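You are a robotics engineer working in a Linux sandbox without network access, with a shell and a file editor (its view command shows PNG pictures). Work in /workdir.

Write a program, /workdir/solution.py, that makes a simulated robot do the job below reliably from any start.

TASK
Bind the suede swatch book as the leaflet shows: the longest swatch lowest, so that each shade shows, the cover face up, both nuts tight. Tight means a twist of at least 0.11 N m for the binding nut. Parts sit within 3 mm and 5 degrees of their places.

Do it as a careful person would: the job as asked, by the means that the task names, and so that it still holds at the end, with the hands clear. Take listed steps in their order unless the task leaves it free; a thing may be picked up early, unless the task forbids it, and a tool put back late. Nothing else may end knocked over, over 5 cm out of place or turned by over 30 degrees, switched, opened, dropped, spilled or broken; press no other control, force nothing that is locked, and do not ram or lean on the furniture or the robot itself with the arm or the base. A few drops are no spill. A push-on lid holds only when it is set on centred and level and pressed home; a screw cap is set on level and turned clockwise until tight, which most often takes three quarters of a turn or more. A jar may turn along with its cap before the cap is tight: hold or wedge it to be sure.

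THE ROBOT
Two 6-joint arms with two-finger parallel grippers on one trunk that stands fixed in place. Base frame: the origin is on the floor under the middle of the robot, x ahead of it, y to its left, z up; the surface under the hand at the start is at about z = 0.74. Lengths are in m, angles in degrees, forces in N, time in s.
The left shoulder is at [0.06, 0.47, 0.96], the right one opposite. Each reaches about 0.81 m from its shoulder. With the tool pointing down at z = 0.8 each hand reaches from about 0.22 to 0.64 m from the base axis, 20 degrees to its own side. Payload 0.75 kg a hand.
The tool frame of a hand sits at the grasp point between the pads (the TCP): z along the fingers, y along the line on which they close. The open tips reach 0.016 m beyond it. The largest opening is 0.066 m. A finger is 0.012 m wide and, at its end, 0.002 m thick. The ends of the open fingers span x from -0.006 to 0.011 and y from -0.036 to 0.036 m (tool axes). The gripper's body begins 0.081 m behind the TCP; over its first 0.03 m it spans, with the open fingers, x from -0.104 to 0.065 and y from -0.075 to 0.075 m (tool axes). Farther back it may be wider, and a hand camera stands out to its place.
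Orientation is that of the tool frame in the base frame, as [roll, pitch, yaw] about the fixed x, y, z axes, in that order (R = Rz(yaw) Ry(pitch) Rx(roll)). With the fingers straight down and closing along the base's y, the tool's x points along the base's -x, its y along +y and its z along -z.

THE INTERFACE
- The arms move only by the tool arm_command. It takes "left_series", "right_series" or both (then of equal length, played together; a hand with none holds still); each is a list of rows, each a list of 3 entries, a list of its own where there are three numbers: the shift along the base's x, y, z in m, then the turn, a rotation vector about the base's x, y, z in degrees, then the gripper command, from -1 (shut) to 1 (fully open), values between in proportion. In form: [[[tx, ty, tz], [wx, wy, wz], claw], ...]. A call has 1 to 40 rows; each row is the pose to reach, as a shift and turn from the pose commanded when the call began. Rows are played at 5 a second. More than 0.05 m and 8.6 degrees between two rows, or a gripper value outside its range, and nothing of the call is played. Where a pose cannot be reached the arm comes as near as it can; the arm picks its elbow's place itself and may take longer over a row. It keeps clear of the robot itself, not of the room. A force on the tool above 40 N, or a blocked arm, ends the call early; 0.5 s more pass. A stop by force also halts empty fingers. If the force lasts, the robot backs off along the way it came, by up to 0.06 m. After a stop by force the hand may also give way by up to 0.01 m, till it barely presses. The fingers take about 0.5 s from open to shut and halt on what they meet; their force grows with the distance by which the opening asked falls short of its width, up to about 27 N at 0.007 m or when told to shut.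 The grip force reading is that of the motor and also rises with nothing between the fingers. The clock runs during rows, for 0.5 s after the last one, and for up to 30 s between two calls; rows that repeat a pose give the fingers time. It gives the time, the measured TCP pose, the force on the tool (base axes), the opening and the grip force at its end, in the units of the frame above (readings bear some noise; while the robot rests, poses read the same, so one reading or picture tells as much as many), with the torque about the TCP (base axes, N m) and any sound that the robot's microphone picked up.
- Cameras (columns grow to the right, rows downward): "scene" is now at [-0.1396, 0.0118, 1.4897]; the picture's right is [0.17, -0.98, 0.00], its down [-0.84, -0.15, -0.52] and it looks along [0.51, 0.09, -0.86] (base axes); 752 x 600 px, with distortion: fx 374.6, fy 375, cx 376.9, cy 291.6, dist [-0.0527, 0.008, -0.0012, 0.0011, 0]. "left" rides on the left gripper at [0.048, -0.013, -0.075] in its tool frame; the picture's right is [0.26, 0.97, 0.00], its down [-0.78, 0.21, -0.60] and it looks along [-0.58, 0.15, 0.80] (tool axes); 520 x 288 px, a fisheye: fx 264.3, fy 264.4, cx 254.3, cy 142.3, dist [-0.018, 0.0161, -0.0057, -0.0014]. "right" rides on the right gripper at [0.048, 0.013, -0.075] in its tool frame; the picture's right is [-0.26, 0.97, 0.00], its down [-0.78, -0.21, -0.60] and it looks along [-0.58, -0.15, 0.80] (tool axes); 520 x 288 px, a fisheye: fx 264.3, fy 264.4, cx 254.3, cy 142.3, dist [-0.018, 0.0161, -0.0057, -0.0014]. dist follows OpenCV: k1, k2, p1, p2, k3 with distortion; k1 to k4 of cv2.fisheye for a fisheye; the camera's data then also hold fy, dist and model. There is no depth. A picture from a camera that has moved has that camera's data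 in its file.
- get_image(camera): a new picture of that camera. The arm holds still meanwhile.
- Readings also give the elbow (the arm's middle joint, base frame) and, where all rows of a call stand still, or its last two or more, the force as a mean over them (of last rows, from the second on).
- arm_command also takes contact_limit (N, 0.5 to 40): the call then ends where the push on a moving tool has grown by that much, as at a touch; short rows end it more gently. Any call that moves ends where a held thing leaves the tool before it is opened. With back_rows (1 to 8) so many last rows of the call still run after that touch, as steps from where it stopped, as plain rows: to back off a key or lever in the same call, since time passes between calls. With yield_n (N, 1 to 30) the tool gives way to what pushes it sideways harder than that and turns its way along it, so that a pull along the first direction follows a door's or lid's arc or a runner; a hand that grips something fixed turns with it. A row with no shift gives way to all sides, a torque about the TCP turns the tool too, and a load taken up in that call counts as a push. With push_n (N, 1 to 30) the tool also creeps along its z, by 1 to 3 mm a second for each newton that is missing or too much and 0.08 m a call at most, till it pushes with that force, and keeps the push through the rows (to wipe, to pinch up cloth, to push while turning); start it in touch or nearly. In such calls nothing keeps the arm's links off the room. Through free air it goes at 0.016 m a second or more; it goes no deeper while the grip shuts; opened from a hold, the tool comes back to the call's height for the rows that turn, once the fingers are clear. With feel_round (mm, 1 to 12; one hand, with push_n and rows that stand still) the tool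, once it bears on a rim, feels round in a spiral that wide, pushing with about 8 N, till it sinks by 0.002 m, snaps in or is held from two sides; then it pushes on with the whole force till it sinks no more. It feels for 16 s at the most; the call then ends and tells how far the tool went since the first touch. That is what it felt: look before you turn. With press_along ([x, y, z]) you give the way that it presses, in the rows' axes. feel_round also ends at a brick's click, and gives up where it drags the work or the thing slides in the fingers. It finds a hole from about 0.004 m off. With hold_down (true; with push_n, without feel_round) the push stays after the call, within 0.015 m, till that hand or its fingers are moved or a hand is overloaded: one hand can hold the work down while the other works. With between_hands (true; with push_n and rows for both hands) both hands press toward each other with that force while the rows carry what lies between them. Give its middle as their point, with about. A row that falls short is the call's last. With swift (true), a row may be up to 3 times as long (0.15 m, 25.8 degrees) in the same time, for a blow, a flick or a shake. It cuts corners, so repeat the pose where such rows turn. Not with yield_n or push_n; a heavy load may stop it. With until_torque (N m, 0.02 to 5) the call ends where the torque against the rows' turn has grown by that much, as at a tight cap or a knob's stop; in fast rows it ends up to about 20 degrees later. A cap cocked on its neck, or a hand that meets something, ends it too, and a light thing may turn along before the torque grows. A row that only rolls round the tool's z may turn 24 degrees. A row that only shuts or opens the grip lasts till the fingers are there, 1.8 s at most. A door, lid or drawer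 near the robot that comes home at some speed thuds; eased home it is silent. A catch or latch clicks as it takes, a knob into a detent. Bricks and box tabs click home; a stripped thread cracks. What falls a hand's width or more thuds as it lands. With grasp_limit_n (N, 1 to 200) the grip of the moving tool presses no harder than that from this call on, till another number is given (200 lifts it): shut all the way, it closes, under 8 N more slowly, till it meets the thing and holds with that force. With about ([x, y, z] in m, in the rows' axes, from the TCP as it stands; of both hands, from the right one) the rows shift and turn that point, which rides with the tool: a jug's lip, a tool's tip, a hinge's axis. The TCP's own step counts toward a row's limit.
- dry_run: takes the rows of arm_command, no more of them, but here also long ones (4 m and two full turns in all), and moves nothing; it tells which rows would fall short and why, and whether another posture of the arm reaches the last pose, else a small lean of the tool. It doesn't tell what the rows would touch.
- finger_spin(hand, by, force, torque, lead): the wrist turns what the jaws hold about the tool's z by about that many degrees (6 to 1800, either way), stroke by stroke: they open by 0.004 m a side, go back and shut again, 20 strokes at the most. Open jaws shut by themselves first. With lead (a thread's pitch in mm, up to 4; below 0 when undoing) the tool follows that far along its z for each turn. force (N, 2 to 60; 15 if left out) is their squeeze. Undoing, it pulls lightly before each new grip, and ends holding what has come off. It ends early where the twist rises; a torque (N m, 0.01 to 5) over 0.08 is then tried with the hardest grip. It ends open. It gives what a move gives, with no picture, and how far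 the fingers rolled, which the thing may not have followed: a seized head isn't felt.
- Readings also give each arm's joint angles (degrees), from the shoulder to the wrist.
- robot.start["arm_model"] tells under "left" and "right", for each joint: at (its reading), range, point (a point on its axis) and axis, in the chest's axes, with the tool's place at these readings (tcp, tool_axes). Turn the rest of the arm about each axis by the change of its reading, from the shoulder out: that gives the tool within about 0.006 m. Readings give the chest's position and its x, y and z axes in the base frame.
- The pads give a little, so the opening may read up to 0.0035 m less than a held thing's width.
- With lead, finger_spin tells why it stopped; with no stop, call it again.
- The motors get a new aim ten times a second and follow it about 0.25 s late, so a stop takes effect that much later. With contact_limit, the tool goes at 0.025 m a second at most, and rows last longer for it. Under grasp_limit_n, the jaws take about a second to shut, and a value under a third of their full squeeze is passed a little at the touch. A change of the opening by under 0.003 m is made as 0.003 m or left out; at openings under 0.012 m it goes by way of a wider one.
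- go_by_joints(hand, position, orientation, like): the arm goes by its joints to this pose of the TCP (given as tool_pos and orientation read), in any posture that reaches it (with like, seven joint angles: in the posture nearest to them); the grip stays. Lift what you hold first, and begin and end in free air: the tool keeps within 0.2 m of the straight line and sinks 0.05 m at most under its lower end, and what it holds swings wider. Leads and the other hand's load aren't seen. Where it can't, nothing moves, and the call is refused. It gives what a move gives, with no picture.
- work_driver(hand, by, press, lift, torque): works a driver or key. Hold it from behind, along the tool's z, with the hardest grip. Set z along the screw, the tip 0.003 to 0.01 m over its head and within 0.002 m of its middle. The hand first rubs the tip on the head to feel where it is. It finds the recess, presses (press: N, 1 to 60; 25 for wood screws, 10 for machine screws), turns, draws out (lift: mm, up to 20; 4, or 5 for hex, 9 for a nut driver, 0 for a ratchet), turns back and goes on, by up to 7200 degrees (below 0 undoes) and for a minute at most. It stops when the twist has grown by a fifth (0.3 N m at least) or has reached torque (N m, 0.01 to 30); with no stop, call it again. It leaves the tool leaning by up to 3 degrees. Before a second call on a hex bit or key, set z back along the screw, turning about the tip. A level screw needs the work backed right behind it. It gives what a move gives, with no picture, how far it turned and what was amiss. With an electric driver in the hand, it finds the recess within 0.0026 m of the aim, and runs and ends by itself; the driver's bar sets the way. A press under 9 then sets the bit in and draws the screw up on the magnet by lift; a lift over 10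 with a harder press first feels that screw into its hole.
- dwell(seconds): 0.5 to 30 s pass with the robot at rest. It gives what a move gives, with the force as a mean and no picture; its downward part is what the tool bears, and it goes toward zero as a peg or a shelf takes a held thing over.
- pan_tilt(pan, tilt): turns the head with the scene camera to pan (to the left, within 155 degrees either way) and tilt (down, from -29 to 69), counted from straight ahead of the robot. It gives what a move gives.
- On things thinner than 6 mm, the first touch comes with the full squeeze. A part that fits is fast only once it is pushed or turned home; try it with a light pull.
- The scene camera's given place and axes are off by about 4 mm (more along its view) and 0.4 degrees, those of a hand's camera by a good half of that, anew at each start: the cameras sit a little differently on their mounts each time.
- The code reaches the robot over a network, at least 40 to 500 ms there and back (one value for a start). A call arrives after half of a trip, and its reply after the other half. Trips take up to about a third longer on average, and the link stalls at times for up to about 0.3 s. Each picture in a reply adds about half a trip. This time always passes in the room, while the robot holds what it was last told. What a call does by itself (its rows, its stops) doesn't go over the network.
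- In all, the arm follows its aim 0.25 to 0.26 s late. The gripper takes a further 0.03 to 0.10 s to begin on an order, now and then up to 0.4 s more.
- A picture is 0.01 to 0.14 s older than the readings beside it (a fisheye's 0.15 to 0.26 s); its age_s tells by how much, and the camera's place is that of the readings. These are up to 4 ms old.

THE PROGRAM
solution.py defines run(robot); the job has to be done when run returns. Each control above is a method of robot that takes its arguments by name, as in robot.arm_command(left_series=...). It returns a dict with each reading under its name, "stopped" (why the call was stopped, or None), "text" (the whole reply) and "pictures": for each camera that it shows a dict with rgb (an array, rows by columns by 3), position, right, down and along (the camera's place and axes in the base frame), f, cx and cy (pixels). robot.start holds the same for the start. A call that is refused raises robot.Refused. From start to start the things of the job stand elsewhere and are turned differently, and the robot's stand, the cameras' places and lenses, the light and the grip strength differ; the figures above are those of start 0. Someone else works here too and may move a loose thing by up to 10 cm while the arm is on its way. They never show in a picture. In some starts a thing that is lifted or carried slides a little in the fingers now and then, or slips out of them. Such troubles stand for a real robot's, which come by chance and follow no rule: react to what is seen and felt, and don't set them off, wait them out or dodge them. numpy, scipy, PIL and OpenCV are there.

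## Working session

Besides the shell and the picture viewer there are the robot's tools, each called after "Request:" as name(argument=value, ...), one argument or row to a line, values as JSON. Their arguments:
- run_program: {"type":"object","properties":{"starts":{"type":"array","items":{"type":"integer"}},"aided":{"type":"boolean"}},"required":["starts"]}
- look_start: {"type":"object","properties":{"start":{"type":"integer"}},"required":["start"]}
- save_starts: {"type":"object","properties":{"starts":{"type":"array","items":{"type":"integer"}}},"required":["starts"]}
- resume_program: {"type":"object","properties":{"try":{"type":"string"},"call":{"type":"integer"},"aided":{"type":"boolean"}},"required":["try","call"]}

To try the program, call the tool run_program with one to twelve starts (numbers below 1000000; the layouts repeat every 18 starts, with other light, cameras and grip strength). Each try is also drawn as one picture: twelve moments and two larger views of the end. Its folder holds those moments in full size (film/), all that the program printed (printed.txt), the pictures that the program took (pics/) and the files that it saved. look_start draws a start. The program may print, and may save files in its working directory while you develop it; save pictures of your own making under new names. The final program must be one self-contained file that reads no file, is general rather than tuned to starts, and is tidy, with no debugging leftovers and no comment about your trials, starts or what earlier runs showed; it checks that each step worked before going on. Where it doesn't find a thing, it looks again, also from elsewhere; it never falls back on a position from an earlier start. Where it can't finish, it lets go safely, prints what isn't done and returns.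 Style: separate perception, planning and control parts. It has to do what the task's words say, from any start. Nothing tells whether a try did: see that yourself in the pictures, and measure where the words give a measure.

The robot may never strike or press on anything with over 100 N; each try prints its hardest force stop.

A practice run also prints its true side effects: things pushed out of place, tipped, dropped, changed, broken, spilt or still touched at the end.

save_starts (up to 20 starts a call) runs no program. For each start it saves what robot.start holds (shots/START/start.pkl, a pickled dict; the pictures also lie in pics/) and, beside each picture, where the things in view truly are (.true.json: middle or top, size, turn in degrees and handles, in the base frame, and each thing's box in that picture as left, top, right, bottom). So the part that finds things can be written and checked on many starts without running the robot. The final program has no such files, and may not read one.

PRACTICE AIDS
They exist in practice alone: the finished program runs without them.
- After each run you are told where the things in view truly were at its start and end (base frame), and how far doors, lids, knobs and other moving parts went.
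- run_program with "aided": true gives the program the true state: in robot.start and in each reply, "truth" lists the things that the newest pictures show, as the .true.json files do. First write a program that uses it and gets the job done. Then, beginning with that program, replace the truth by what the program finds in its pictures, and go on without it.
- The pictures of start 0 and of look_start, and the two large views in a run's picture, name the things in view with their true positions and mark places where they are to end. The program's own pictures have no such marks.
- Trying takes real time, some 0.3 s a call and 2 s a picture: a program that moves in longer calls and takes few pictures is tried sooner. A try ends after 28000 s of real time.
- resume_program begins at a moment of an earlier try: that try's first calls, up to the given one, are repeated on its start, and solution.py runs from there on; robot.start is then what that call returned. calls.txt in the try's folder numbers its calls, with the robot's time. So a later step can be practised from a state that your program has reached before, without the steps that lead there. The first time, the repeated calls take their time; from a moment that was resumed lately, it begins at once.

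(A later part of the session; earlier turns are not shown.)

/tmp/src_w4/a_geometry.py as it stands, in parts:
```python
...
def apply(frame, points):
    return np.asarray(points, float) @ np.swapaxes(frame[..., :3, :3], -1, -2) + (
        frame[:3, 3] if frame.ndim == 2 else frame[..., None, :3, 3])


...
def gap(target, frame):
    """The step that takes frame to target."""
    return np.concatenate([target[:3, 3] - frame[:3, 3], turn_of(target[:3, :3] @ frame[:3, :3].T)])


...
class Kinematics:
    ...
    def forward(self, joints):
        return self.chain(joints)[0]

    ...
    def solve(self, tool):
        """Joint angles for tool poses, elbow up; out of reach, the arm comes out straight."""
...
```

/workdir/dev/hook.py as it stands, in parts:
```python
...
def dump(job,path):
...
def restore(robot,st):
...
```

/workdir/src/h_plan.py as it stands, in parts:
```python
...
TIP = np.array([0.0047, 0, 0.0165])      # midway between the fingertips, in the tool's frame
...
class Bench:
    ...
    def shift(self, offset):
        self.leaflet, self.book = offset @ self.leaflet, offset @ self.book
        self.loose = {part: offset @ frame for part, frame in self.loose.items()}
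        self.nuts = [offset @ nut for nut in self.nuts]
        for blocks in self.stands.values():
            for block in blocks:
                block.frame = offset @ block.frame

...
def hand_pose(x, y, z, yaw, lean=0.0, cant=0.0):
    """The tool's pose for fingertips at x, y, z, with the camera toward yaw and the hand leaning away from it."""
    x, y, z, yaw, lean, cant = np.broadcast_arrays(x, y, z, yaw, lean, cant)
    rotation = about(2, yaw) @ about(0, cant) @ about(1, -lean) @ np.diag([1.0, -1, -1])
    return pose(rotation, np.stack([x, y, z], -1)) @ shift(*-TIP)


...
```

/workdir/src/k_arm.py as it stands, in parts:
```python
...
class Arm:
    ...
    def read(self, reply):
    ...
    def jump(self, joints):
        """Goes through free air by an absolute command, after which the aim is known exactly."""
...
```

```bash
cd /workdir; cat src/a_geometry.py src/d_shapes.py src/f_locate.py dev/hook.py
```

```text
import copy
from types import SimpleNamespace

import cv2
import numpy as np
from scipy.spatial.transform import Rotation

MAT_Z = 0.74                 # the mat's top in the world frame, which is tied to the mat's grid
GRID = 0.01                  # pitch of that grid; every fifth line is bold


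# ======================================================================================
# Geometry
# ======================================================================================

def turn(vector):
    return cv2.Rodrigues(np.asarray(vector, float))[0]


def turn_of(matrix):
    return Rotation.from_matrix(matrix).as_rotvec()


def about(axis, angle):
    """Rotation matrices about x, y or z (axis 0, 1 or 2), for one angle or an array of them."""
    angle = np.asarray(angle, float)
    i, j = (axis + 1) % 3, (axis + 2) % 3
    out = np.zeros(angle.shape + (3, 3))
    out[..., axis, axis] = 1
    out[..., i, i] = out[..., j, j] = np.cos(angle)
    out[..., j, i] = np.sin(angle)
    out[..., i, j] = -np.sin(angle)
    return out


def pose(rotation=np.eye(3), position=(0, 0, 0)):
    rotation, position = np.asarray(rotation, float), np.asarray(position, float)
    out = np.zeros(np.broadcast_shapes(rotation.shape[:-2], position.shape[:-1]) + (4, 4))
    out[..., :3, :3], out[..., :3, 3], out[..., 3, 3] = rotation, position, 1
    return out


def flat_pose(x, y, z, yaw):
    x, y, z, yaw = np.broadcast_arrays(x, y, z, yaw)
    return pose(about(2, yaw), np.stack([x, y, z], -1))


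def shift(x=0.0, y=0.0, z=0.0):
    return pose(position=(x, y, z))


def inverse(frame):
    return np.linalg.inv(frame)


def apply(frame, points):
    return np.asarray(points, float) @ np.swapaxes(frame[..., :3, :3], -1, -2) + (
        frame[:3, 3] if frame.ndim == 2 else frame[..., None, :3, 3])


def nudged(frame, step):
    """The frame shifted by step[:3] and turned about its origin by step[3:], in the outer axes."""
    return pose(turn(step[3:]) @ frame[:3, :3], frame[:3, 3] + step[:3])


def gap(target, frame):
    """The step that takes frame to target."""
    return np.concatenate([target[:3, 3] - frame[:3, 3], turn_of(target[:3, :3] @ frame[:3, :3].T)])


def yaw_of(frame):
    return np.arctan2(frame[..., 1, 0], frame[..., 0, 0])


def tilt_of(frame):
    return np.arccos(np.clip(abs(frame[2, 2]), 0, 1))


def levelled(frame, z):
    return flat_pose(frame[0, 3], frame[1, 3], z, yaw_of(frame))


def wrap(angle):
    return (angle + np.pi) % (2 * np.pi) - np.pi


def lattice_of(*ticks):
    return np.stack(np.meshgrid(*ticks, indexing='ij'), -1).reshape(-1, len(ticks))


def orthonormal(matrix):
    u, _, vt = np.linalg.svd(np.asarray(matrix, float))
    return u @ vt


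class Kinematics:
    """One arm: waist, shoulder, elbow and a ball wrist. Joint angles are in radians."""

    JOINTS = [0, 1, 3, 4, 5, 6]

    def __init__(self, model, chest):
        at = np.radians(model['at'])[self.JOINTS]
        points = np.array(model['point'])[self.JOINTS] + chest
        axes = np.array(model['axis'])[self.JOINTS]
        tool = orthonormal(np.array(model['tool_axes']).T)
        self.range = np.radians(model['range'])[self.JOINTS]
        self.shoulder = points[1]
        upper, fore = points[2] - points[1], points[4] - points[2]
        self.upper, self.fore = np.linalg.norm(upper), np.linalg.norm(fore)
        self.hand = np.linalg.norm(np.array(model['tcp']) + chest - points[4])
        self.sign = np.array([np.sign(axes[0, 2]), 1, 1, np.sign(axes[3] @ fore), 1,
                              np.sign(axes[5] @ tool[:, 2])])
        ahead = np.cross(axes[1], [0, 0, 1])
        self.crook = np.arctan2(upper @ ahead, upper[2]) - at[1]
        self.flange = np.eye(3)
        self.flange = self.chain(at)[0][:3, :3].T @ tool

    def chain(self, joints):
        """The tool's pose, and each joint's axis and a point on it."""
        q = joints * self.sign
        waist = about(2, q[0])
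        elbow = self.shoulder + waist @ about(1, q[1] + self.crook)[:, 2] * self.upper
        fore = waist @ about(1, q[1] + q[2])
        wrist = elbow + fore[:, 2] * self.fore
        rolled = fore @ about(2, q[3])
        hand = rolled @ about(1, q[4]) @ about(2, q[5])
        axes = np.array([waist[:, 2], waist[:, 1], waist[:, 1], fore[:, 2], rolled[:, 1], hand[:, 2]])
        points = np.array([self.shoulder, self.shoulder, elbow, wrist, wrist, wrist])
        return pose(hand @ self.flange, wrist + hand[:, 2] * self.hand), axes * self.sign[:, None], points

    def forward(self, joints):
        return self.chain(joints)[0]

    def jacobian(self, joints, point):
        _, axes, points = self.chain(joints)
        return np.vstack([np.cross(axes, point - points).T, axes.T])

    def solve(self, tool):
        """Joint angles for tool poses, elbow up; out of reach, the arm comes out straight."""
        hand = tool[..., :3, :3] @ self.flange.T
        arm = tool[..., :3, 3] - hand[..., :, 2] * self.hand - self.shoulder
        waist = np.arctan2(arm[..., 1], arm[..., 0])
        radius = np.hypot(arm[..., 0], arm[..., 1])
        bend = np.arccos(np.clip((radius ** 2 + arm[..., 2] ** 2 - self.upper ** 2 - self.fore ** 2)
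                                 / (2 * self.upper * self.fore), -1, 1))
        upper = np.arctan2(radius, arm[..., 2]) - np.arctan2(self.fore * np.sin(bend),
                                                             self.upper + self.fore * np.cos(bend))
        rest = np.swapaxes(about(2, waist) @ about(1, upper + bend), -1, -2) @ hand
        return self.sign * np.stack([waist, upper - self.crook, bend + self.crook,
                                     np.arctan2(rest[..., 1, 2], rest[..., 0, 2]),
                                     np.arccos(np.clip(rest[..., 2, 2], -1, 1)),
                                     np.arctan2(rest[..., 2, 1], -rest[..., 2, 0])], -1)

    def stretch(self, joints):
        """The wrist's distance from the shoulder."""
        return np.sqrt(self.upper ** 2 + self.fore ** 2 + 2 * self.upper * self.fore * np.cos(joints[..., 2] - self.crook))

    def margin(self, joints):
        """How far postures are from the joints' limits, a straight elbow and a straight wrist."""
        low = self.range[:, 0].copy()
        low[2], low[4] = self.crook + np.radians(6), np.radians(12)
        return np.minimum(joints - low, self.range[:, 1] - joints).min(-1)


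# ======================================================================================
# Perception: the shapes of the parts and of the fingers
# ======================================================================================

HOLE_X = (-0.023, 0.023)     # the holes and the posts, along a part's x
HOLE_RADIUS = 0.0035
POST_RADIUS = 0.003
POST_HEIGHT = 0.0458
NUT_RADIUS = 0.0096
NUT_HEIGHT = 0.012
BRASS = (0.62, 0.47, 0.16)
LEAFLET_SIZE = (0.42, 0.29)
LEAFLET_LEAN = 0.31          # how far back it lies for each unit of height
LEFT_EDGE, RIGHT_EDGE, HEAD_EDGE, TAIL_EDGE, FIRST, SECOND = range(6)      # the last two: holes or posts


class Flat:
    """A flat part. Its frame lies on its top face, midway between the holes, with x toward the tail.

    Its colour is given relative to the bare mat's; rest is the height at which it is laid out.
    """

    def __init__(self, name, length, colour, rest=MAT_Z + 0.0157, width=0.045, thick=0.0035, head=0.037, bevel=0.0):
        self.name, self.length, self.colour = name, length, np.array(colour, float)
        self.rest, self.width, self.thick, self.bevel = rest, width, thick, bevel
        self.head, self.tail, self.middle = -head, length - head, length / 2 - head

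    def reversed(self, frame):
        """The frame that the part would have on the same spot, with its ends exchanged."""
        return frame @ flat_pose(2 * self.middle, 0, 0, np.pi)

    def corners(self):
        return np.array([[x, y, 0] for x, y in ((self.head, self.width / 2), (self.tail, self.width / 2),
                                               (self.tail, -self.width / 2), (self.head, -self.width / 2))])

    def sides(self, eye):
        a, b, c, d = self.corners()
        rows = np.vstack([stroke(a, b, (0, 1, 0), LEFT_EDGE), stroke(d, c, (0, -1, 0), RIGHT_EDGE),
                          stroke(a, d, (-1, 0, 0), HEAD_EDGE, 2), stroke(b, c, (1, 0, 0), TAIL_EDGE, 2)])
        return self._with_walls(rows, eye)

    def fixings(self, eye):
        angles = np.arange(16) * np.pi / 8
        return self._with_walls(np.vstack([arc((x, 0, 0), HOLE_RADIUS, angles, FIRST + n, hole=True)
                                           for n, x in enumerate(HOLE_X)]), eye)

    def _with_walls(self, rows, eye):
        """Where a wall shows, the outline is its lower rim, and is less sure."""
        facing = ((eye - rows[:, :3]) * rows[:, 6:9]).sum(1) / eye[2]
        rows[:, :3] -= self.bevel * rows[:, 6:9] * (facing <= 0.1)[:, None]
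        rows[facing > 0.1 * bool(self.bevel), 2] -= self.thick
        rows[facing > 0.1, 9] *= 0.3
        return rows

    def outline(self, eye):
        return np.vstack([self.sides(eye), self.fixings(eye)])


class Board(Flat):
    """The flat part that has posts where the others have holes."""

    def fixings(self, eye):
        return np.vstack([post_outline(post, POST_HEIGHT - self.thick, eye) for post in (0, 1)])


BOARD = Board('back board', 0.180, (0.31, 0.32, 0.34), rest=MAT_Z, thick=0.005)
SWATCHES = [Flat('brown swatch', 0.176, (0.51, 0.39, 0.33)), Flat('red swatch', 0.164, (0.74, 0.37, 0.37)),
            Flat('orange swatch', 0.152, (0.83, 0.52, 0.29)), Flat('beige swatch', 0.140, (0.99, 0.90, 0.77)),
            Flat('green swatch', 0.128, (0.43, 0.53, 0.39)), Flat('blue swatch', 0.116, (0.32, 0.39, 0.57)),
            Flat('grey swatch', 0.104, (0.73, 0.74, 0.77))]
COVER = Flat('front cover', 0.092, (0.28, 0.28, 0.31))
TITLE_X = COVER.tail - 0.009
PLATE = Flat('binding plate', 0.068, BRASS, rest=MAT_Z + 0.015, width=0.020, thick=0.004, head=0.034, bevel=0.0005)
PILE = [BOARD] + SWATCHES + [COVER, PLATE]       # the book, from the bottom up
NUT = SimpleNamespace(name='nut', width=2 * NUT_RADIUS)


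def top_of(part):
    """The height of a part's top face in the book. The book's frame is the board's, but down on the mat."""
    return sum(lower.thick for lower in PILE[:PILE.index(part) + 1])


def post_outline(post, height, eye):
    """Post 0 or 1, in the frame of a part above which it stands this high."""
    return np.vstack([cylinder(eye, (HOLE_X[post], 0), POST_RADIUS, height - 0.001, 0.003, FIRST + post),
                      arc((HOLE_X[post], 0, height), POST_RADIUS - 0.001, np.arange(12) * np.pi / 6, FIRST + post)])


def book_outline(top, posts):
    """The outline of the book and of its bare posts, in the frame of the part that lies uppermost."""
    def outline(eye):
        rows = [top.sides(eye)] + [post_outline(post, POST_HEIGHT - top_of(top), eye) for post in posts]
        if top is PLATE:
            rows.append(COVER.sides(eye + [0, 0, PLATE.thick]))
            rows[-1][:, 2] -= PLATE.thick
        return np.vstack(rows)
    return outline


def leaflet_outline(eye):
    """The leaflet, in a frame at the middle of its foot with x to the back."""
    (wide, high), back = LEAFLET_SIZE, LEAFLET_SIZE[1] * LEAFLET_LEAN
    a, b, c, d = (0, wide / 2, 0), (back, wide / 2, high), (back, -wide / 2, high), (0, -wide / 2, 0)
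    return np.vstack([stroke(a, b, (0, 1, 0), 0, 1, 0.012), stroke(b, c, (0, 0, 1), 1, 1, 0.012),
                      stroke(d, c, (0, -1, 0), 2, 1, 0.012)])


def nut_outline(eye):
    """A nut, in a frame at the middle of its underside."""
    toward = np.arctan2(eye[1], eye[0])
    half = np.arccos(min(1.0, NUT_RADIUS / np.hypot(eye[0], eye[1])))
    dome = arc((0, 0, NUT_HEIGHT - 0.002), NUT_RADIUS - 0.0004, toward + np.linspace(half, 2 * np.pi - half, 24), 0)
    return np.vstack([dome, arc((0, 0, 0), NUT_RADIUS, toward + np.linspace(-half, half, int(14 * half)), 1)])


def finger_corners(opening, side):
    """A fingertip's two corners, and a point up each of the edges that run from them, in the tool's frame."""
    corners = np.array([[0.0097, 0.0002, 0.0169], [-0.0003, -0.0001, 0.0162],
                        [0.0152, 0.0133, -0.0117], [-0.0130, 0.0033, -0.0199]])
    return (corners + [0, opening / 2, 0]) * [1, side, 1]


def fingers_outline(opening):
    rows = []
    for side in (-1, 1):
        near, far, outer, back = finger_corners(opening, side)
        rows += [stroke(near, far, (0, 0, 1), side + 1, 2, 0.001), stroke(far, back, (-1, 0, 0), side + 1),
                 stroke(near, outer, (0.5, 0.5 * side, 0.7), side + 1)]
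    return np.vstack(rows)


def hide_fingers(view, tool, opening):
    reach = np.linspace(0, 1, 10)[:, None]
    for side in (-1, 1):
        near, far, outer, back = finger_corners(opening, side)
        rim = np.vstack([near + 2.6 * (outer - near) * reach[::-1], far + 2.4 * (back - far) * reach])
        pixels = view.pixels(apply(tool, rim))
        wide = pixels[0] + 600 * (pixels[0] - pixels[1]) / np.linalg.norm(pixels[0] - pixels[1])
        shape = np.vstack([pixels, pixels[-1] + [0, 600], wide]).round().astype(np.int32)
        cv2.fillPoly(view.hidden, [shape], 255)
        cv2.polylines(view.hidden, [shape], True, 255, 3)
    view.fingers = view.hidden.copy()


def hide_load(view, part, frame):
    if part is NUT:
        rim = nut_outline(apply(inverse(frame), view.pose[:3, 3]))[:, :3]
    else:
        corners = part.corners()
        rim = np.vstack([np.linspace(a, b, 12) for a, b in zip(corners, np.roll(corners, -1, 0))])
    shape = view.pixels(apply(frame, rim)).round().astype(np.int32)
    cv2.fillPoly(view.hidden, [shape], 255)
    cv2.polylines(view.hidden, [shape], True, 255, 7)


# ======================================================================================
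# Perception: exact poses from a hand's camera
# ======================================================================================

LYING = (0.01, 0.01, 0.0005, 0.004, 0.004, 0.1)      # how far a fit may move a thing that lies level
ANY_WAY = (0.004, 0.003, 0.004, 0.06, 0.12, 0.06)    # and one that may be tilted


def supported(fit, *demands):
    """Whether each demand, a least support and then its groups, is met."""
    return all(fit.support(*groups) >= least for least, *groups in demands)


def shows_flat(fit):
    return supported(fit, (0.3, LEFT_EDGE), (0.3, RIGHT_EDGE), (0.45, LEFT_EDGE, RIGHT_EDGE), (0.25, FIRST, SECOND))


def find_flat(view, part, guess, reach):
    """A loose flat part within reach of guess, or None."""
    if reach:
        middle = shift(part.middle)
        steps = steps_within(reach, reach, yaw=0.1, pitch=max(0.0015, reach / 12))
        guess = likeliest([view], part.outline, guess, middle @ steps @ inverse(middle))
    for spread in (LYING, ANY_WAY):
        fit = Fit([view], part.outline, guess, spread, (7, 5, 4, 3, 2, 2))
        if shows_flat(fit):
            return fit.frame
    return None


def with_load(view):
    """The view with what the fingers hold no longer counted as being in the way."""
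    view = copy.copy(view)
    view.hidden = view.fingers
    return view


def find_held(view, part, guess):
    """The flat part between the fingers, which may have slid or nodded there; or None."""
    view = with_load(view)
    fit = Fit([view], part.outline, guess, ANY_WAY)
    if not (shows_flat(fit) and fit.support(FIRST, SECOND) > 0.45):
        guess = likeliest([view], part.outline, guess, steps_within(0.015, 0, 0.003, nod=0.35), 2)
        fit = max(fit, Fit([view], part.outline, guess, ANY_WAY), key=lambda one: np.nan_to_num(one.support()))
    return fit.frame if shows_flat(fit) else None


def find_book(views, top, guess, reach, posts=(0, 1)):
    """The book's frame when the given part lies uppermost and the given posts are bare, or None."""
    outline, guess = book_outline(top, posts), guess @ shift(z=top_of(top))
    steps = steps_within(reach, reach, yaw=min(0.12, 12 * reach), pitch=max(0.001, reach / 12))
    fit = Fit(views, outline, likeliest(views, outline, guess, steps), LYING, (5, 4, 3, 2, 2))
    ends = (0.35, HEAD_EDGE, TAIL_EDGE) if top is PLATE else (0.27, FIRST, SECOND)
    if not supported(fit, (0.35, LEFT_EDGE, RIGHT_EDGE), ends, *((0.15, FIRST + post) for post in posts)):
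        return None
    return levelled(fit.frame @ shift(z=(POST_HEIGHT - top_of(top)) / 2), MAT_Z)


def find_nut(view, guess, reach):
    """A nut that stands at the height of guess, or None."""
    view = with_load(view)
    if reach:
        guess = likeliest([view], nut_outline, guess, steps_within(reach, reach, pitch=max(0.001, reach / 20)))
    fit = Fit([view], nut_outline, guess, (0.004, 0.004, 0.0002, 0.003, 0.003, 1e-4))
    return fit.frame if supported(fit, (0.5, 0), (0.5, 0, 1), (0.2, 1)) else None


def find_nut_on_post(views, tip):
    """The nut on the post whose tip is given, from views of unlike sides; or None."""
    guess = likeliest(views, nut_outline, tip @ shift(z=-0.005), steps_within(0.001, 0.001, 0.004, pitch=0.0005), 1.5)
    fit = Fit(views, nut_outline, guess, (0.0005, 0.0005, 0.001, 0.003, 0.003, 1e-4), (3, 2, 2))
    return shift(*fit.frame[:3, 3]) if supported(fit, (0.4, 0), (0.4, 0, 1)) else None

import pickle,time as _time,traceback
LOG=[]; NV=[0]
np.set_printoptions(precision=1,suppress=True,linewidth=220,floatmode='fixed')
def show(F): return np.array([*(F[:3,3]*1000),*np.degrees(turn_of(F[:3,:3]@about(2,-yaw_of(F))))[:2],np.degrees(yaw_of(F))])
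def sg(g): return np.array([*(g[:3]*1000),*np.degrees(g[3:])])
TRACE=[]
def tr(*a): TRACE.append(' '.join(str(x) for x in a))
_look=Arm.look
def look(self,*a,**k):
    v=_look(self,*a,**k); v.n=NV[0]; NV[0]+=1
    LOG.append(('view',self.side,{x:y for x,y in v.__dict__.items() if x!='smooth'},self.tool,self.width,self.reply['time']))
    if not v.fixed: tr('  view',v.n,'not fixed')
    return v
Arm.look=look
def save(): pickle.dump(LOG,open('log.pkl','wb')); open('trace.txt','w').write('\n'.join(TRACE)+'\n')
LASTFIT=[None]
_sup=supported
def supported(fit,*d): LASTFIT[0]=fit; return _sup(fit,*d)
def _wrapfind(name):
    f=globals()[name]
    def g(view,*a):
        r=f(view,*a); guess=[x for x in a if isinstance(x,np.ndarray)][0]; fit=LASTFIT[0]
        view=view[-1] if isinstance(view,list) else view; LOG.append(('find',name,view.n,[getattr(x,'name',x) for x in a],r))
        tr('  %s v%d %s'%(name,view.n,getattr(a[0],'name','')),'NONE' if r is None else show(inverse(guess)@r),' '.join('%.2f'%fit.support(k) for k in range(6)))
        return r
    globals()[name]=g
for _n in ('find_flat','find_held','find_book','find_nut','find_nut_on_post'): _wrapfind(_n)
_glide=Arm.glide
def glide(self,target,point,*a,**k):
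    _glide(self,target,point,*a,**k); tr('    glide z%.1f'%((target[2,3]-MAT_Z)*1000),show(inverse(target)@self.tool@point),'F',self.force)
Arm.glide=glide
def _wrapm(cls,name):
    f=getattr(cls,name)
    def g(self,*a,**k):
        arm=[x for x in a if isinstance(x,Arm)]
        tr(name,*[getattr(x,'name',None) or x.side for x in a if isinstance(x,(Arm,Flat))],*(['t=%.0f'%arm[0].reply['time'],'stretch %.3f'%arm[0].kin.stretch(arm[0].joints)] if arm else []))
        try: r=f(self,*a,**k)
        except Exception as e: tr(' !',name,repr(e)); raise
        if r is not None: tr(' ->',name,r)
        return r
    setattr(cls,name,g)
for _c,_ns in ((Hands,('lay_down','calibrate')),(FlatWork,('take','_enter_posts','put_on_posts')),(NutWork,('hold_book','take','_enter_post','start_on_post','_wrench','tighten'))):
    for _n in _ns: _wrapm(_c,_n)
def tru(reply): return [int(t['yaw']) for t in reply.get('truth') or [] if ('nut' in t['name'] and t['centre'][2]>.76) or 'plate'==t['name'][-5:]] or ''
_roll=Arm.roll
def roll(self,angle,point=None):
    _roll(self,angle,point); tr('    roll %.0f to %.0f Tz %.2f Fz %.0f w %.1f'%(np.degrees(angle),np.degrees(self.joints[5]),self.twist,self.force[2],self.width*1000),'g%.0f'%self.reply[self.side+'_finger_force'],tru(self.reply),*[v for k,v in self.reply.items() if 'sound' in k])
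Arm.roll=roll
_wb=NutWork._wind_back
def _wind_back(self,hold,post,nut):
    r=_wb(self,hold,post,nut); tr('  left %.1f'%((self.bench.capped[post]-NUT_SEAT)*1000),'off post',(r[:2,3]-self.bench.post_tip(post)[:2,3])*1000,'holder',(apply(hold.holder.tool,TIP)-apply(self.bench.book@hold.pose,TIP))*1000); return r
NutWork._wind_back=_wind_back
def dump(job,path):
    r=job.hands.robot; job.hands.robot=None; keep=[a.reply for a in job.arms]
    st={'arms':[{k:(v.__dict__ if k in('calibration','lattice') else v) for k,v in a.__dict__.items() if k not in('robot','kin','reply','held','last_view')} for a in job.arms]}
    job.hands.robot=r
    for a,d in zip(job.arms,st['arms']): d['held']=a.held and ((PILE+[NUT]).index(a.held[0]),a.held[1])
    for a in st['arms']: a['calibration']={k:v for k,v in a['calibration'].items() if k!='kinematics'}
    b=job.bench; st.update(kin=[a.kin.__dict__ for a in job.arms],book=b.book,leaflet=b.leaflet,top=PILE.index(b.top),loose={PILE.index(p):f for p,f in b.loose.items()},nuts=b.nuts,capped=b.capped,
        stands={PILE.index(p):[x.__dict__ for x in s] for p,s in b.stands.items()},head=job.hands.head_error,ready=job.ready,tight=job.tight,holding=job.hands.holding and job.hands.holding.side,working=job.hands.working and job.hands.working.side)
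    pickle.dump(st,open(path,'wb'))
def restore(robot,st):
    def mk(cls,d): o=cls.__new__(cls); o.__dict__.update(d); return o
    lat=mk(Lattice,st['arms'][0]['lattice']); arms=[]
    for d,k in zip(st['arms'],st['kin']):
        kin=mk(Kinematics,k); a=mk(Arm,d); a.robot,a.kin,a.lattice,a.held=robot,kin,lat,None; a.calibration=mk(Calibration,dict(d['calibration'],kinematics=kin)); a.reply={'time':0}; a.held=d.get('held') and ((PILE+[NUT])[d['held'][0]],d['held'][1]); arms.append(a)
    b=Bench(); b.capped=st.get('capped',{}); b.book,b.leaflet,b.top,b.nuts=st['book'],st['leaflet'],PILE[st['top']],st['nuts']; b.loose={PILE[i]:f for i,f in st['loose'].items()}; b.stands={PILE[i]:[mk(Block,x) for x in s] for i,s in st['stands'].items()}
    h=mk(Hands,dict(robot=robot,bench=b,holding={'left':arms[0],'right':arms[1],None:None}[st.get('holding')],arms=arms,head_error=st['head'],working={'left':arms[0],'right':arms[1],None:None}[st['working']]))
    return mk(Job,dict(hands=h,bench=b,arms=arms,ready=st.get('ready',True),tight=st.get('tight',set()),flats=FlatWork(h),nuts=NutWork(h)))

JOB=[None]
def things(reply,names=None): return '; '.join('%s %d %d %d y%d t%d'%(t['name'].split()[0] if 'nut' not in t['name'] else 'nut',*[1000*c for c in t['centre']],t['yaw'],t.get('tilt',0)) for t in reply.get('truth') or [] if 'rack' not in t['name'] and 'rest' not in t['name'] and 'leaflet' not in t['name'])
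_persist=Job._persist
def persist(self,step,*a):
    JOB[0]=self; name=step.__name__+''.join(str(getattr(x,'name',x)).split()[0] for x in a); t=max(x.reply['time'] for x in self.arms)
    tr('=====',name,'t=%.1f'%t)
    if self.bench.book is not None and self.ready: dump(self,'st%s.pkl'%name)
    return _persist(self,step,*a)
Job._persist=persist
_afresh=Job._start_afresh
def afresh(self):
    t=max(x.reply['time'] for x in self.arms); print('  at t=%.1f'%t); tr('##### afresh t=%.1f'%t,things(max((x.reply for x in self.arms),key=lambda r:r['time']))); dump(self,'af%d.pkl'%t)
    return _afresh(self)
Job._start_afresh=afresh
_stock=Job._take_stock
def stock(self):
    _stock(self); b=self.bench; tr('stock book',show(b.book)[[0,1,5]],*['%s %s'%(p.name.split()[0],show(f@shift(p.middle))[[0,1,2,5]]) for p,f in b.loose.items()],'nuts',*[n[:2,3]*1000 for n in b.nuts])
Job._take_stock=stock
_sinit=Survey.__init__
def sinit(self,view,*a):
    if not hasattr(view,'n'): view.n=NV[0]; NV[0]+=1; LOG.append(('view','scene',{x:y for x,y in view.__dict__.items() if x!='smooth'},None,0,0))
    tr('  survey v%d'%view.n); _sinit(self,view,*a)
Survey.__init__=sinit
_Sinit=Setback.__init__
def Sinit(self,*a): _Sinit(self,*a); tr('  SETBACK',*a)
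Setback.__init__=Sinit
_run=run
def run(robot):
    try: _run(robot)
    except Exception: print(traceback.format_exc()[-700:])
    finally: save()
```

```bash
cd /workdir; ls runs | tail -8; ls runs/038_start1 | head -30; grep -n "SETBACK" runs/038_start1/trace.txt | head -5; head -3 runs/038_start1/calls.txt; wc -l runs/038_start1/calls.txt
```

```text
036_start3
037_start3
038_start0
038_start1
038_start2
038_start4
038_start5
038_start6
af239.pkl
calls.txt
film
film.png
log.pkl
pics
printed.txt
solution.py
st_bindbrown.pkl
st_bindred.pkl
st_place_board.pkl
trace.txt
59:  SETBACK the book is not where it was
62:  SETBACK a move of the left arm was refused: row 1 steps farther than a row can; nothing moved
64:  SETBACK a move of the left arm was refused: row 1 steps farther than a row can; nothing moved
66:  SETBACK a move of the left arm was refused: row 1 steps farther than a row can; nothing moved
68:  SETBACK a move of the left arm was refused: row 1 steps farther than a row can; nothing moved
1 0.2 s get_image
2 0.7 s get_image
3 3.2 s go_by_joints
102 runs/038_start1/calls.txt
```

```bash
cd /workdir; sed -n 40,64p runs/038_start1/trace.txt | cut -c1-260; tail -14 runs/038_start1/calls.txt; echo; grep -n -B6 -m1 "SETBACK" runs/038_start4/trace.txt | cut -c1-220; tail -8 runs/038_start4/calls.txt
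```

```text
    glide z52.3 [-1.3  0.9  2.3  0.3  0.2 -0.1] F [0.0 0.8 2.1]
    glide z60.3 [ 0.4  0.3  0.1 -0.2 -0.3 -0.3] F [-2.7 -2.9  1.6]
    glide z55.3 [-0.0  0.2  0.4 -0.2 -0.3 -0.4] F [-0.8 -2.8  1.9]
    glide z52.3 [-0.6  0.6  0.6 -0.1 -0.1 -0.4] F [1.2 2.0 3.0]
    glide z43.3 [ 0.8 -1.0 -1.5 -0.5 -0.6 -0.2] F [-4.5 -8.9  2.2]
  find_held v19 brown swatch [ 0.1 -0.0 -0.1 -0.3  0.1 -0.0] 0.88 0.78 nan nan 0.40 0.45
 -> _enter_posts True
    glide z14.7 [-2.9  0.0  2.2 -0.7  0.1 -0.3] F [1.1 2.8 3.6]
  find_book v20 brown swatch [-1.4 -0.1  0.0  0.0  0.0 -0.1] 0.87 0.84 0.95 0.89 0.34 0.45
===== _bindred t=205.1
take left red swatch t=132 stretch 0.349
  find_flat v21 red swatch [-0.8 -0.1 -0.8 -0.0 -0.2 -0.1] 0.85 0.85 0.95 0.96 0.71 0.45
  find_flat v22 red swatch [-0.1 -0.1 -0.1  0.0  0.1  0.0] 0.83 0.86 0.96 nan 0.59 0.37
    glide z22.6 [0.2 0.9 0.5 0.2 0.1 0.1] F [-3.0  1.4  2.5]
    glide z17.6 [ 0.2  0.2  0.4 -0.0  0.1 -0.0] F [-2.8  1.3  1.9]
    glide z13.6 [ 0.4  0.1  0.8 -0.1  0.0 -0.1] F [-2.1  1.2  3.1]
  find_held v23 red swatch [ 0.1  0.7  0.1  0.8 -0.1 -0.6] 0.75 0.80 0.97 nan 0.48 0.35
put_on_posts left t=234 stretch 0.408
  find_book v24 brown swatch NONE 0.64 0.30 0.71 0.93 0.32 nan
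  SETBACK the book is not where it was
 ! put_on_posts Setback('the book is not where it was')
##### afresh t=239.3 back 280 72 763 y-90 t0; brown 279 74 748 y-90 t0; red 216 127 821 y-105 t2; orange 316 -190 758 y-89 t0; beige 528 246 758 y-95 t0; green 304 266 758 y-95 t0; blue 541 -186 758 y-89 t0; grey 454 253 758 y-95 t0; front 391 -189 758 y-89 t0
  SETBACK a move of the left arm was refused: row 1 steps farther than a row can; nothing moved
##### afresh t=239.3 back 280 72 763 y-90 t0; brown 279 74 748 y-90 t0; red 216 127 821 y-105 t2; orange 316 -190 758 y-89 t0; beige 528 246 758 y-95 t0; green 304 266 758 y-95 t0; blue 541 -186 758 y-89 t0; grey 454 253 758 y-95 t0; front 391 -189 758 y-89 t0
  SETBACK a move of the left arm was refused: row 1 steps farther than a row can; nothing moved
89 213.9 s arm_command
90 218.4 s arm_command
91 218.7 s get_image
92 221.8 s arm_command
93 222.2 s get_image
94 225.0 s arm_command
95 226.8 s arm_command
96 228.7 s arm_command
97 230.9 s arm_command
98 231.4 s get_image
99 233.6 s arm_command
100 236.1 s arm_command
101 239.3 s arm_command
102 239.7 s get_image

47-    glide z22.9 [-1.1  0.0 -0.1 -0.5  0.5 -0.0] F [-1.0  1.6  3.0]
48-    glide z17.9 [-1.3 -0.4 -0.3 -0.7  0.5 -0.2] F [-3.0  2.7  3.1]
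49-    glide z13.9 [-1.3 -0.3  0.3 -0.6  0.5 -0.0] F [-2.5  1.5  3.1]
50-  find_held v23 red swatch [ 0.1 -0.3  0.0  0.6 -0.2  0.2] 0.77 0.82 0.97 nan 0.75 0.47
51-put_on_posts left t=211 stretch 0.336
52-  find_book v24 brown swatch NONE 0.57 0.64 0.95 0.92 0.60 nan
53:  SETBACK the book is not where it was
88 204.9 s arm_command
89 206.5 s arm_command
90 208.6 s arm_command
91 208.9 s get_image
92 210.8 s arm_command
93 213.3 s arm_command
94 216.5 s arm_command
95 216.8 s get_image
```

View /workdir/runs/038_start1/film.png

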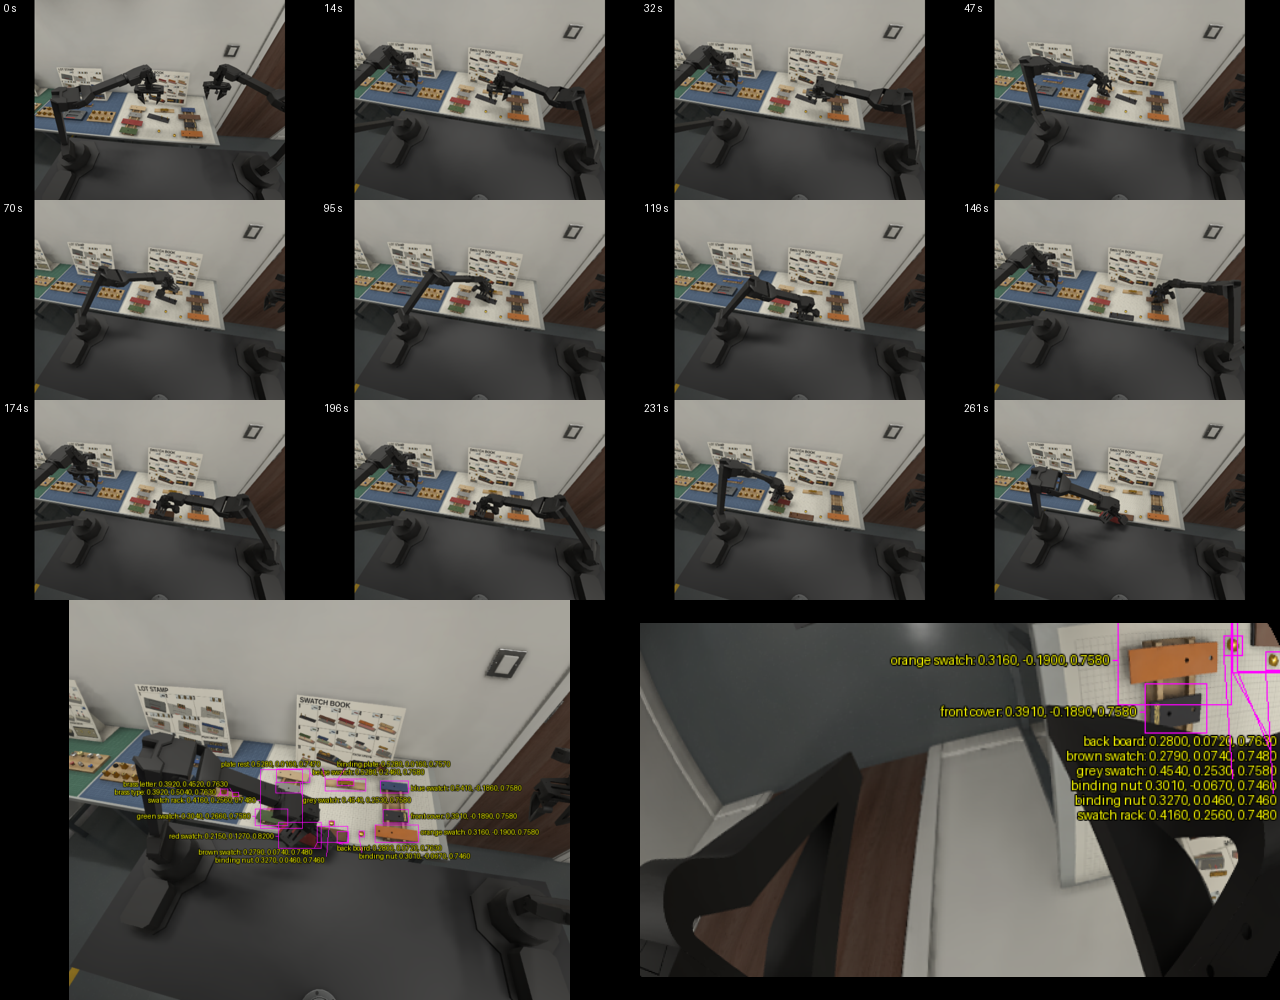

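```bash
cd /workdir; cat dev/mkr.sh; cat > dev/x13.py <<'EOF'
def run(robot):
    print(robot.start['text'][:1500])
    job=restore(robot,STATE)
    for a in job.arms:
        print(a.side,'aim',np.degrees(a.aim),'joints',np.degrees(a.joints), a.kin.forward(a.aim)[:3,3]*1000, a.kin.forward(a.joints)[:3,3]*1000)
        print(np.degrees(a.kin.range).T)
EOF
dev/mkr.sh runs/038_start1/af239.pkl dev/x13.py
```

```text
#!/bin/sh
# mkr.sh STATE.pkl xN.py
cd /workdir; (cat src/[a-y]_*.py dev/hook.py; echo "import base64; STATE=pickle.loads(base64.b64decode('$(base64 -w0 $1)'))"; cat $2) > solution.py
```

Request:
resume_program(
  try="038_start1",
  call=101,
  aided=true,
)

```text
start 1: the program ran to its end; ended at 239 s after 0 calls; force stops 0; side effects: sb red is still touched; picture: runs/039_start1/film.png
truly, at the start (base frame, m): back board middle [0.446, 0.062, 0.763], turned 76.0 degrees; brown swatch middle [0.466, -0.187, 0.758], turned -89.0 degrees; red swatch middle [0.379, 0.259, 0.758], turned -95.0 degrees; orange swatch middle [0.316, -0.19, 0.758], turned -89.0 degrees; beige swatch middle [0.528, 0.246, 0.758], turned -95.0 degrees; green swatch middle [0.304, 0.266, 0.758], turned -95.0 degrees; blue swatch middle [0.541, -0.186, 0.758], turned -89.0 degrees; grey swatch middle [0.454, 0.253, 0.758], turned -95.0 degrees; front cover middle [0.391, -0.189, 0.758], turned -89.0 degrees; binding plate middle [0.528, 0.016, 0.757], turned -88.0 degrees; binding nut middle [0.301, -0.067, 0.746], turned -86.0 degrees; binding nut middle [0.327, 0.046, 0.746], turned -24.0 degrees; swatch rack middle [0.428, -0.188, 0.748], turned -89.0 degrees; swatch rack middle [0.416, 0.256, 0.748], turned -95.0 degrees; plate rest middle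 [0.528, 0.016, 0.747], turned -88.0 degrees; swatch book leaflet middle [0.67, 0.042, 0.885], turned -93.0 degrees
truly, at the end (base frame, m): back board middle [0.28, 0.072, 0.763], turned -90.0 degrees; brown swatch middle [0.279, 0.074, 0.748], turned -90.0 degrees; red swatch middle [0.216, 0.127, 0.821], turned -105.0 degrees; orange swatch middle [0.316, -0.19, 0.758], turned -89.0 degrees; beige swatch middle [0.528, 0.246, 0.758], turned -95.0 degrees; green swatch middle [0.304, 0.266, 0.758], turned -95.0 degrees; blue swatch middle [0.541, -0.186, 0.758], turned -89.0 degrees; grey swatch middle [0.454, 0.253, 0.758], turned -95.0 degrees; front cover middle [0.391, -0.189, 0.758], turned -89.0 degrees; binding plate middle [0.528, 0.016, 0.757], turned -88.0 degrees; binding nut middle [0.301, -0.067, 0.746], turned -86.0 degrees; binding nut middle [0.327, 0.046, 0.746], turned -24.0 degrees; swatch rack middle [0.416, 0.256, 0.748], turned -95.0 degrees; brass letter middle [0.392, 0.452, 0.763], turned -90.0 degrees; plate rest middle [0.528, 0.016, 0.747], turned -88.0 degrees; knurled nut middle [0.448, 0.452, 0.754], turned 90.0 degrees
time: 239.3
left_tool_pos: [0.2317, 0.169, 0.8339]
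left_orientation: [-177.8, -24.1, 65.6]
left_wrist_force: [9.4, 8.4, 1.7]
left_wrist_torque: [-0.06, 0.0, 0.66]
left_grip_width: 0.0462
left_finger_force: 14.4
left_joint angles: [69.0, 23.9, 0.0, 106.3, -16.4, 69.6, -36.5]
left_elbow: [0.1228, 0.306, 1.2099]
left hand out of reach, approached as far as the arm can: row 9 (row 9: the arm would meet the robot's body; short by 0.006 m and 1.0 degrees)
right_tool_pos: [0.2391, -0.4702, 1.0516]
right_orientation: [-179.7, 0.1, 180.0]
right_wrist_force: [0.2, 0.7, -0.7]
right_wrist_torque: [0.01, -0.03, -0.07]
right_grip_width: 0.0613
right_finger_force: 0.1
right_joint angles: [0.3, -34.5, 0.0, 122.5, -0.3, 91.9, 0.2]
right_elbow: [-0.0609, -0.4711, 1.2412]
left joints allow a turn about the tool's z of: [90.0, 0.0]
chest position: [0.0001, -0.0001, 0.9599]
chest axes: [[1.0, 0.0, 0.0], [0.0, 1.0, 0.0], [0.0, 0.0, 1.0]]
head pan, tilt: [10.0, 52.0]
left aim [ 77.6  23.8 105.9 -14.3  69.1 -36.0] joints [ 69.1  24.0 106.1 -16.3  69.7 -36.6] [179.4 142.0 834.3] [231.7 168.3 834.2]
[[-175.0 -104.0    2.0 -175.0 -105.0 -175.0]
 [ 175.0   70.0  178.0  175.0  126.0  175.0]]
right aim [  0.1 -34.9 122.2  -0.2  91.6  -0.2] joints [  0.5 -34.4 122.2  -0.2  91.8   0.3] [ 240.7 -470.7 1054.4] [ 240.9 -469.2 1053.0]
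[[-175.0 -104.0    2.0 -175.0 -105.0 -175.0]
 [ 175.0   70.0  178.0  175.0  126.0  175.0]]
```

```bash
cd /workdir; cat > dev/x13.py <<'EOF'
def run(robot):
    job=restore(robot,STATE)
    a=job.arms[0]; a.read(robot.start)
    print([k for k in robot.start.keys()])
    up=[[[0,0,0.15],[0,0,0],-1]]
    r=robot.dry_run(left_series=up); print({k:v for k,v in r.items() if k!='pictures'} if len(str(r))<1500 else (list(r.keys()),r['text']))
    r=robot.dry_run(left_series=[[[-0.1,0,0.0],[0,0,0],-1]]); print(r['text'])
    r=robot.dry_run(left_series=[[[-0.1,0,0.0],[0,0,0],-1],[[0,0,0.1],[0,0,0],-1],[[-0.1,-0.1,0.0],[0,0,0],-1]]); print(r['text'])
    r=robot.dry_run(left_series=[[[0,0,0.1],[0,0,0],-1],[[-0.1,0,0.1],[0,0,0],-1],[[-0.1,0,-0.1],[0,0,0],-1]]); print(r['text'])
    r=robot.dry_run(left_series=[[[0,0,0.3],[0,0,0],-1],[[-0.15,0,0.3],[0,0,0],-1],[[-0.15,-0.15,0.3],[0,0,0],-1]]); print(r['text'])
EOF
dev/mkr.sh runs/038_start1/af239.pkl dev/x13.py
```

```text
(no output)
```

Request:
resume_program(
  try="038_start1",
  call=101,
  aided=true,
)

```text
start 1: the program ran to its end; ended at 242 s after 5 calls; force stops 0; side effects: sb red is still touched; picture: runs/040_start1/film.png
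truly, at the start (base frame, m): back board middle [0.446, 0.062, 0.763], turned 76.0 degrees; brown swatch middle [0.466, -0.187, 0.758], turned -89.0 degrees; red swatch middle [0.379, 0.259, 0.758], turned -95.0 degrees; orange swatch middle [0.316, -0.19, 0.758], turned -89.0 degrees; beige swatch middle [0.528, 0.246, 0.758], turned -95.0 degrees; green swatch middle [0.304, 0.266, 0.758], turned -95.0 degrees; blue swatch middle [0.541, -0.186, 0.758], turned -89.0 degrees; grey swatch middle [0.454, 0.253, 0.758], turned -95.0 degrees; front cover middle [0.391, -0.189, 0.758], turned -89.0 degrees; binding plate middle [0.528, 0.016, 0.757], turned -88.0 degrees; binding nut middle [0.301, -0.067, 0.746], turned -86.0 degrees; binding nut middle [0.327, 0.046, 0.746], turned -24.0 degrees; swatch rack middle [0.428, -0.188, 0.748], turned -89.0 degrees; swatch rack middle [0.416, 0.256, 0.748], turned -95.0 degrees; plate rest middle [0.528, 0.016, 0.747], turned -88.0 degrees; swatch book leaflet middle [0.67, 0.042, 0.885], turned -93.0 degrees
truly, at the end (base frame, m): back board middle [0.28, 0.072, 0.763], turned -90.0 degrees; brown swatch middle [0.279, 0.074, 0.748], turned -90.0 degrees; red swatch middle [0.215, 0.127, 0.821], turned -105.0 degrees; orange swatch middle [0.316, -0.19, 0.758], turned -89.0 degrees; beige swatch middle [0.528, 0.246, 0.758], turned -95.0 degrees; green swatch middle [0.304, 0.266, 0.758], turned -95.0 degrees; blue swatch middle [0.541, -0.186, 0.758], turned -89.0 degrees; grey swatch middle [0.454, 0.253, 0.758], turned -95.0 degrees; front cover middle [0.391, -0.189, 0.758], turned -89.0 degrees; binding plate middle [0.528, 0.016, 0.757], turned -88.0 degrees; binding nut middle [0.301, -0.067, 0.746], turned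 -86.0 degrees; binding nut middle [0.327, 0.046, 0.746], turned -24.0 degrees; swatch rack middle [0.416, 0.256, 0.748], turned -95.0 degrees; brass letter middle [0.392, 0.452, 0.763], turned -90.0 degrees; plate rest middle [0.528, 0.016, 0.747], turned -88.0 degrees; knurled nut middle [0.448, 0.452, 0.754], turned 90.0 degrees
['stopped', 'text', 'time', 'left_tool_pos', 'left_orientation', 'left_wrist_force', 'left_wrist_torque', 'left_grip_width', 'left_finger_force', 'left_joint angles', 'left_elbow', 'left hand out of reach, approached as far as the arm can', 'right_tool_pos', 'right_orientation', 'right_wrist_force', 'right_wrist_torque', 'right_grip_width', 'right_finger_force', 'right_joint angles', 'right_elbow', "left joints allow a turn about the tool's z of", 'chest position', 'chest axes', 'head pan, tilt', 'truth', 'pictures', 'arm_model']
(['stopped', 'text', 'every row is in reach', 'truth', 'pictures'], 'every row is in reach')
left hand would fall short: row 1 (row 1: the arm would meet the robot's body; short by 0.099 m and 0.0 degrees; no clear posture reaches the last pose from here)
left hand would fall short: row 1, 2, 3 (row 1: the arm would meet the robot's body; short by 0.099 m and 0.0 degrees; no clear posture reaches the last pose from here)
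left hand would fall short: row 3 (row 3: the arm would meet the robot's body; short by 0.117 m and 0.0 degrees; no clear posture reaches the last pose from here)
left hand would fall short: row 3 (row 3: joint 5 at its end (1 is at the shoulder); short by 0.136 m and 0.0 degrees; no clear posture reaches the last pose from here)
```

```bash
cd /workdir; cat > dev/x13.py <<'EOF'
import re
def run(robot):
    job=restore(robot,STATE)
    a=job.arms[0]; a.read(robot.start)
    a.jump(a.kin.solve(hand_pose(0.36,0.15,0.92,np.pi)))
    O=a.kin.forward(a.aim); out=[]
    def row(T):
        g=gap(T,O); return [g[:3].tolist(),np.degrees(g[3:]).tolist(),-1]
    for y in (-0.02,0.1,0.25,0.42):
      for z in (0.74,0.78,0.82,0.88):
        line=[]
        for yaw,lean in ((180,0),(90,0),(-90,0),(20,0),(180,25),(90,25),(-90,25),(20,25),(180,-25)):
            A=hand_pose(0.33,y,z,np.radians(yaw),np.radians(lean)); B=shift(-0.25)@A
            H=hand_pose(0.34,0.15,0.9,np.radians(yaw),np.radians(lean))
            M=hand_pose(0.34,0.15,0.9,np.radians(yaw if yaw!=20 else 100),0)
            try: t=robot.dry_run(left_series=[row(M),row(H),row(A),row(B)])['text']
            except robot.Refused as e: t=str(e)
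            m=re.search(r'short: row (\d).*?\(row \d: ([^;]*); short by ([\d.]+) m',t)
            if m and m.group(1)=='4':
                T=shift(float(m.group(3)))@B; out.append((T,m.group(2)))
                line.append('%3.0f%s'%(1000*apply(T,TIP)[0],'' if 'body' in m.group(2) else '*'))
            else: line.append('r'+m.group(1) if m else t[:12])
        print(y,z,' '.join(line))
    pickle.dump((out,a.kin.__dict__),open('keep.pkl','wb'))
EOF
dev/mkr.sh runs/038_start1/af239.pkl dev/x13.py
```

```text
(no output)
```

Request:
resume_program(
  try="038_start1",
  call=101,
  aided=true,
)

```text
start 1: the program ran to its end; ended at 299 s after 145 calls; force stops 0; side effects: sb red is still touched; picture: runs/041_start1/film.png
truly, at the start (base frame, m): back board middle [0.446, 0.062, 0.763], turned 76.0 degrees; brown swatch middle [0.466, -0.187, 0.758], turned -89.0 degrees; red swatch middle [0.379, 0.259, 0.758], turned -95.0 degrees; orange swatch middle [0.316, -0.19, 0.758], turned -89.0 degrees; beige swatch middle [0.528, 0.246, 0.758], turned -95.0 degrees; green swatch middle [0.304, 0.266, 0.758], turned -95.0 degrees; blue swatch middle [0.541, -0.186, 0.758], turned -89.0 degrees; grey swatch middle [0.454, 0.253, 0.758], turned -95.0 degrees; front cover middle [0.391, -0.189, 0.758], turned -89.0 degrees; binding plate middle [0.528, 0.016, 0.757], turned -88.0 degrees; binding nut middle [0.301, -0.067, 0.746], turned -86.0 degrees; binding nut middle [0.327, 0.046, 0.746], turned -24.0 degrees; swatch rack middle [0.428, -0.188, 0.748], turned -89.0 degrees; swatch rack middle [0.416, 0.256, 0.748], turned -95.0 degrees; plate rest middle [0.528, 0.016, 0.747], turned -88.0 degrees; swatch book leaflet middle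 [0.67, 0.042, 0.885], turned -93.0 degrees
truly, at the end (base frame, m): back board middle [0.28, 0.072, 0.763], turned -90.0 degrees; brown swatch middle [0.279, 0.074, 0.748], turned -90.0 degrees; red swatch middle [0.395, 0.149, 0.941], turned 11.0 degrees; orange swatch middle [0.316, -0.19, 0.758], turned -89.0 degrees; beige swatch middle [0.528, 0.246, 0.758], turned -95.0 degrees; green swatch middle [0.304, 0.266, 0.758], turned -95.0 degrees; blue swatch middle [0.541, -0.186, 0.758], turned -89.0 degrees; grey swatch middle [0.454, 0.253, 0.758], turned -95.0 degrees; front cover middle [0.391, -0.189, 0.758], turned -89.0 degrees; binding plate middle [0.528, 0.016, 0.757], turned -88.0 degrees; binding nut middle [0.301, -0.067, 0.746], turned -86.0 degrees; binding nut middle [0.327, 0.046, 0.746], turned -24.0 degrees; swatch rack middle [0.416, 0.256, 0.748], turned -95.0 degrees; plate rest middle [0.528, 0.016, 0.747], turned -88.0 degrees; swatch book leaflet middle [0.67, 0.042, 0.885], turned -93.0 degrees; brass letter middle [0.392, 0.452, 0.763], turned -90.0 degrees
-0.02 0.74 236 255 256 226 r3 r3 253 r3 274
-0.02 0.78 195 225 225 219 r3 r3 230 251 259
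-0.02 0.82 185 210 210 200 r3 r3 211 211 194
-0.02 0.88 every row is every row is  91* every row is r3 r3 every row is every row is every row is
0.1 0.74 235 256 256 227 174 252 252 r3 274
0.1 0.78 195 228 228 217 182 226 226 250 260
0.1 0.82 186 211 211 198 182 211 211 208 194
0.1 0.88 every row is every row is  88* every row is every row is every row is every row is every row is every row is
0.25 0.74 235 256 256 227 174 252 252 r3 274
0.25 0.78 195 227 227 220 182 227 227 248 260
0.25 0.82 185 211 209 196 181 210 210 206 194
0.25 0.88 every row is every row is every row is every row is every row is every row is every row is every row is every row is
0.42 0.74 235 252 252 268 175 255 255 r3 280*
0.42 0.78 215 241 243 248 181 230 247 300 259
0.42 0.82 186 213 218 210 181 213 237 282 249
0.42 0.88 171 186 186 181 166 188 192 213 184
```

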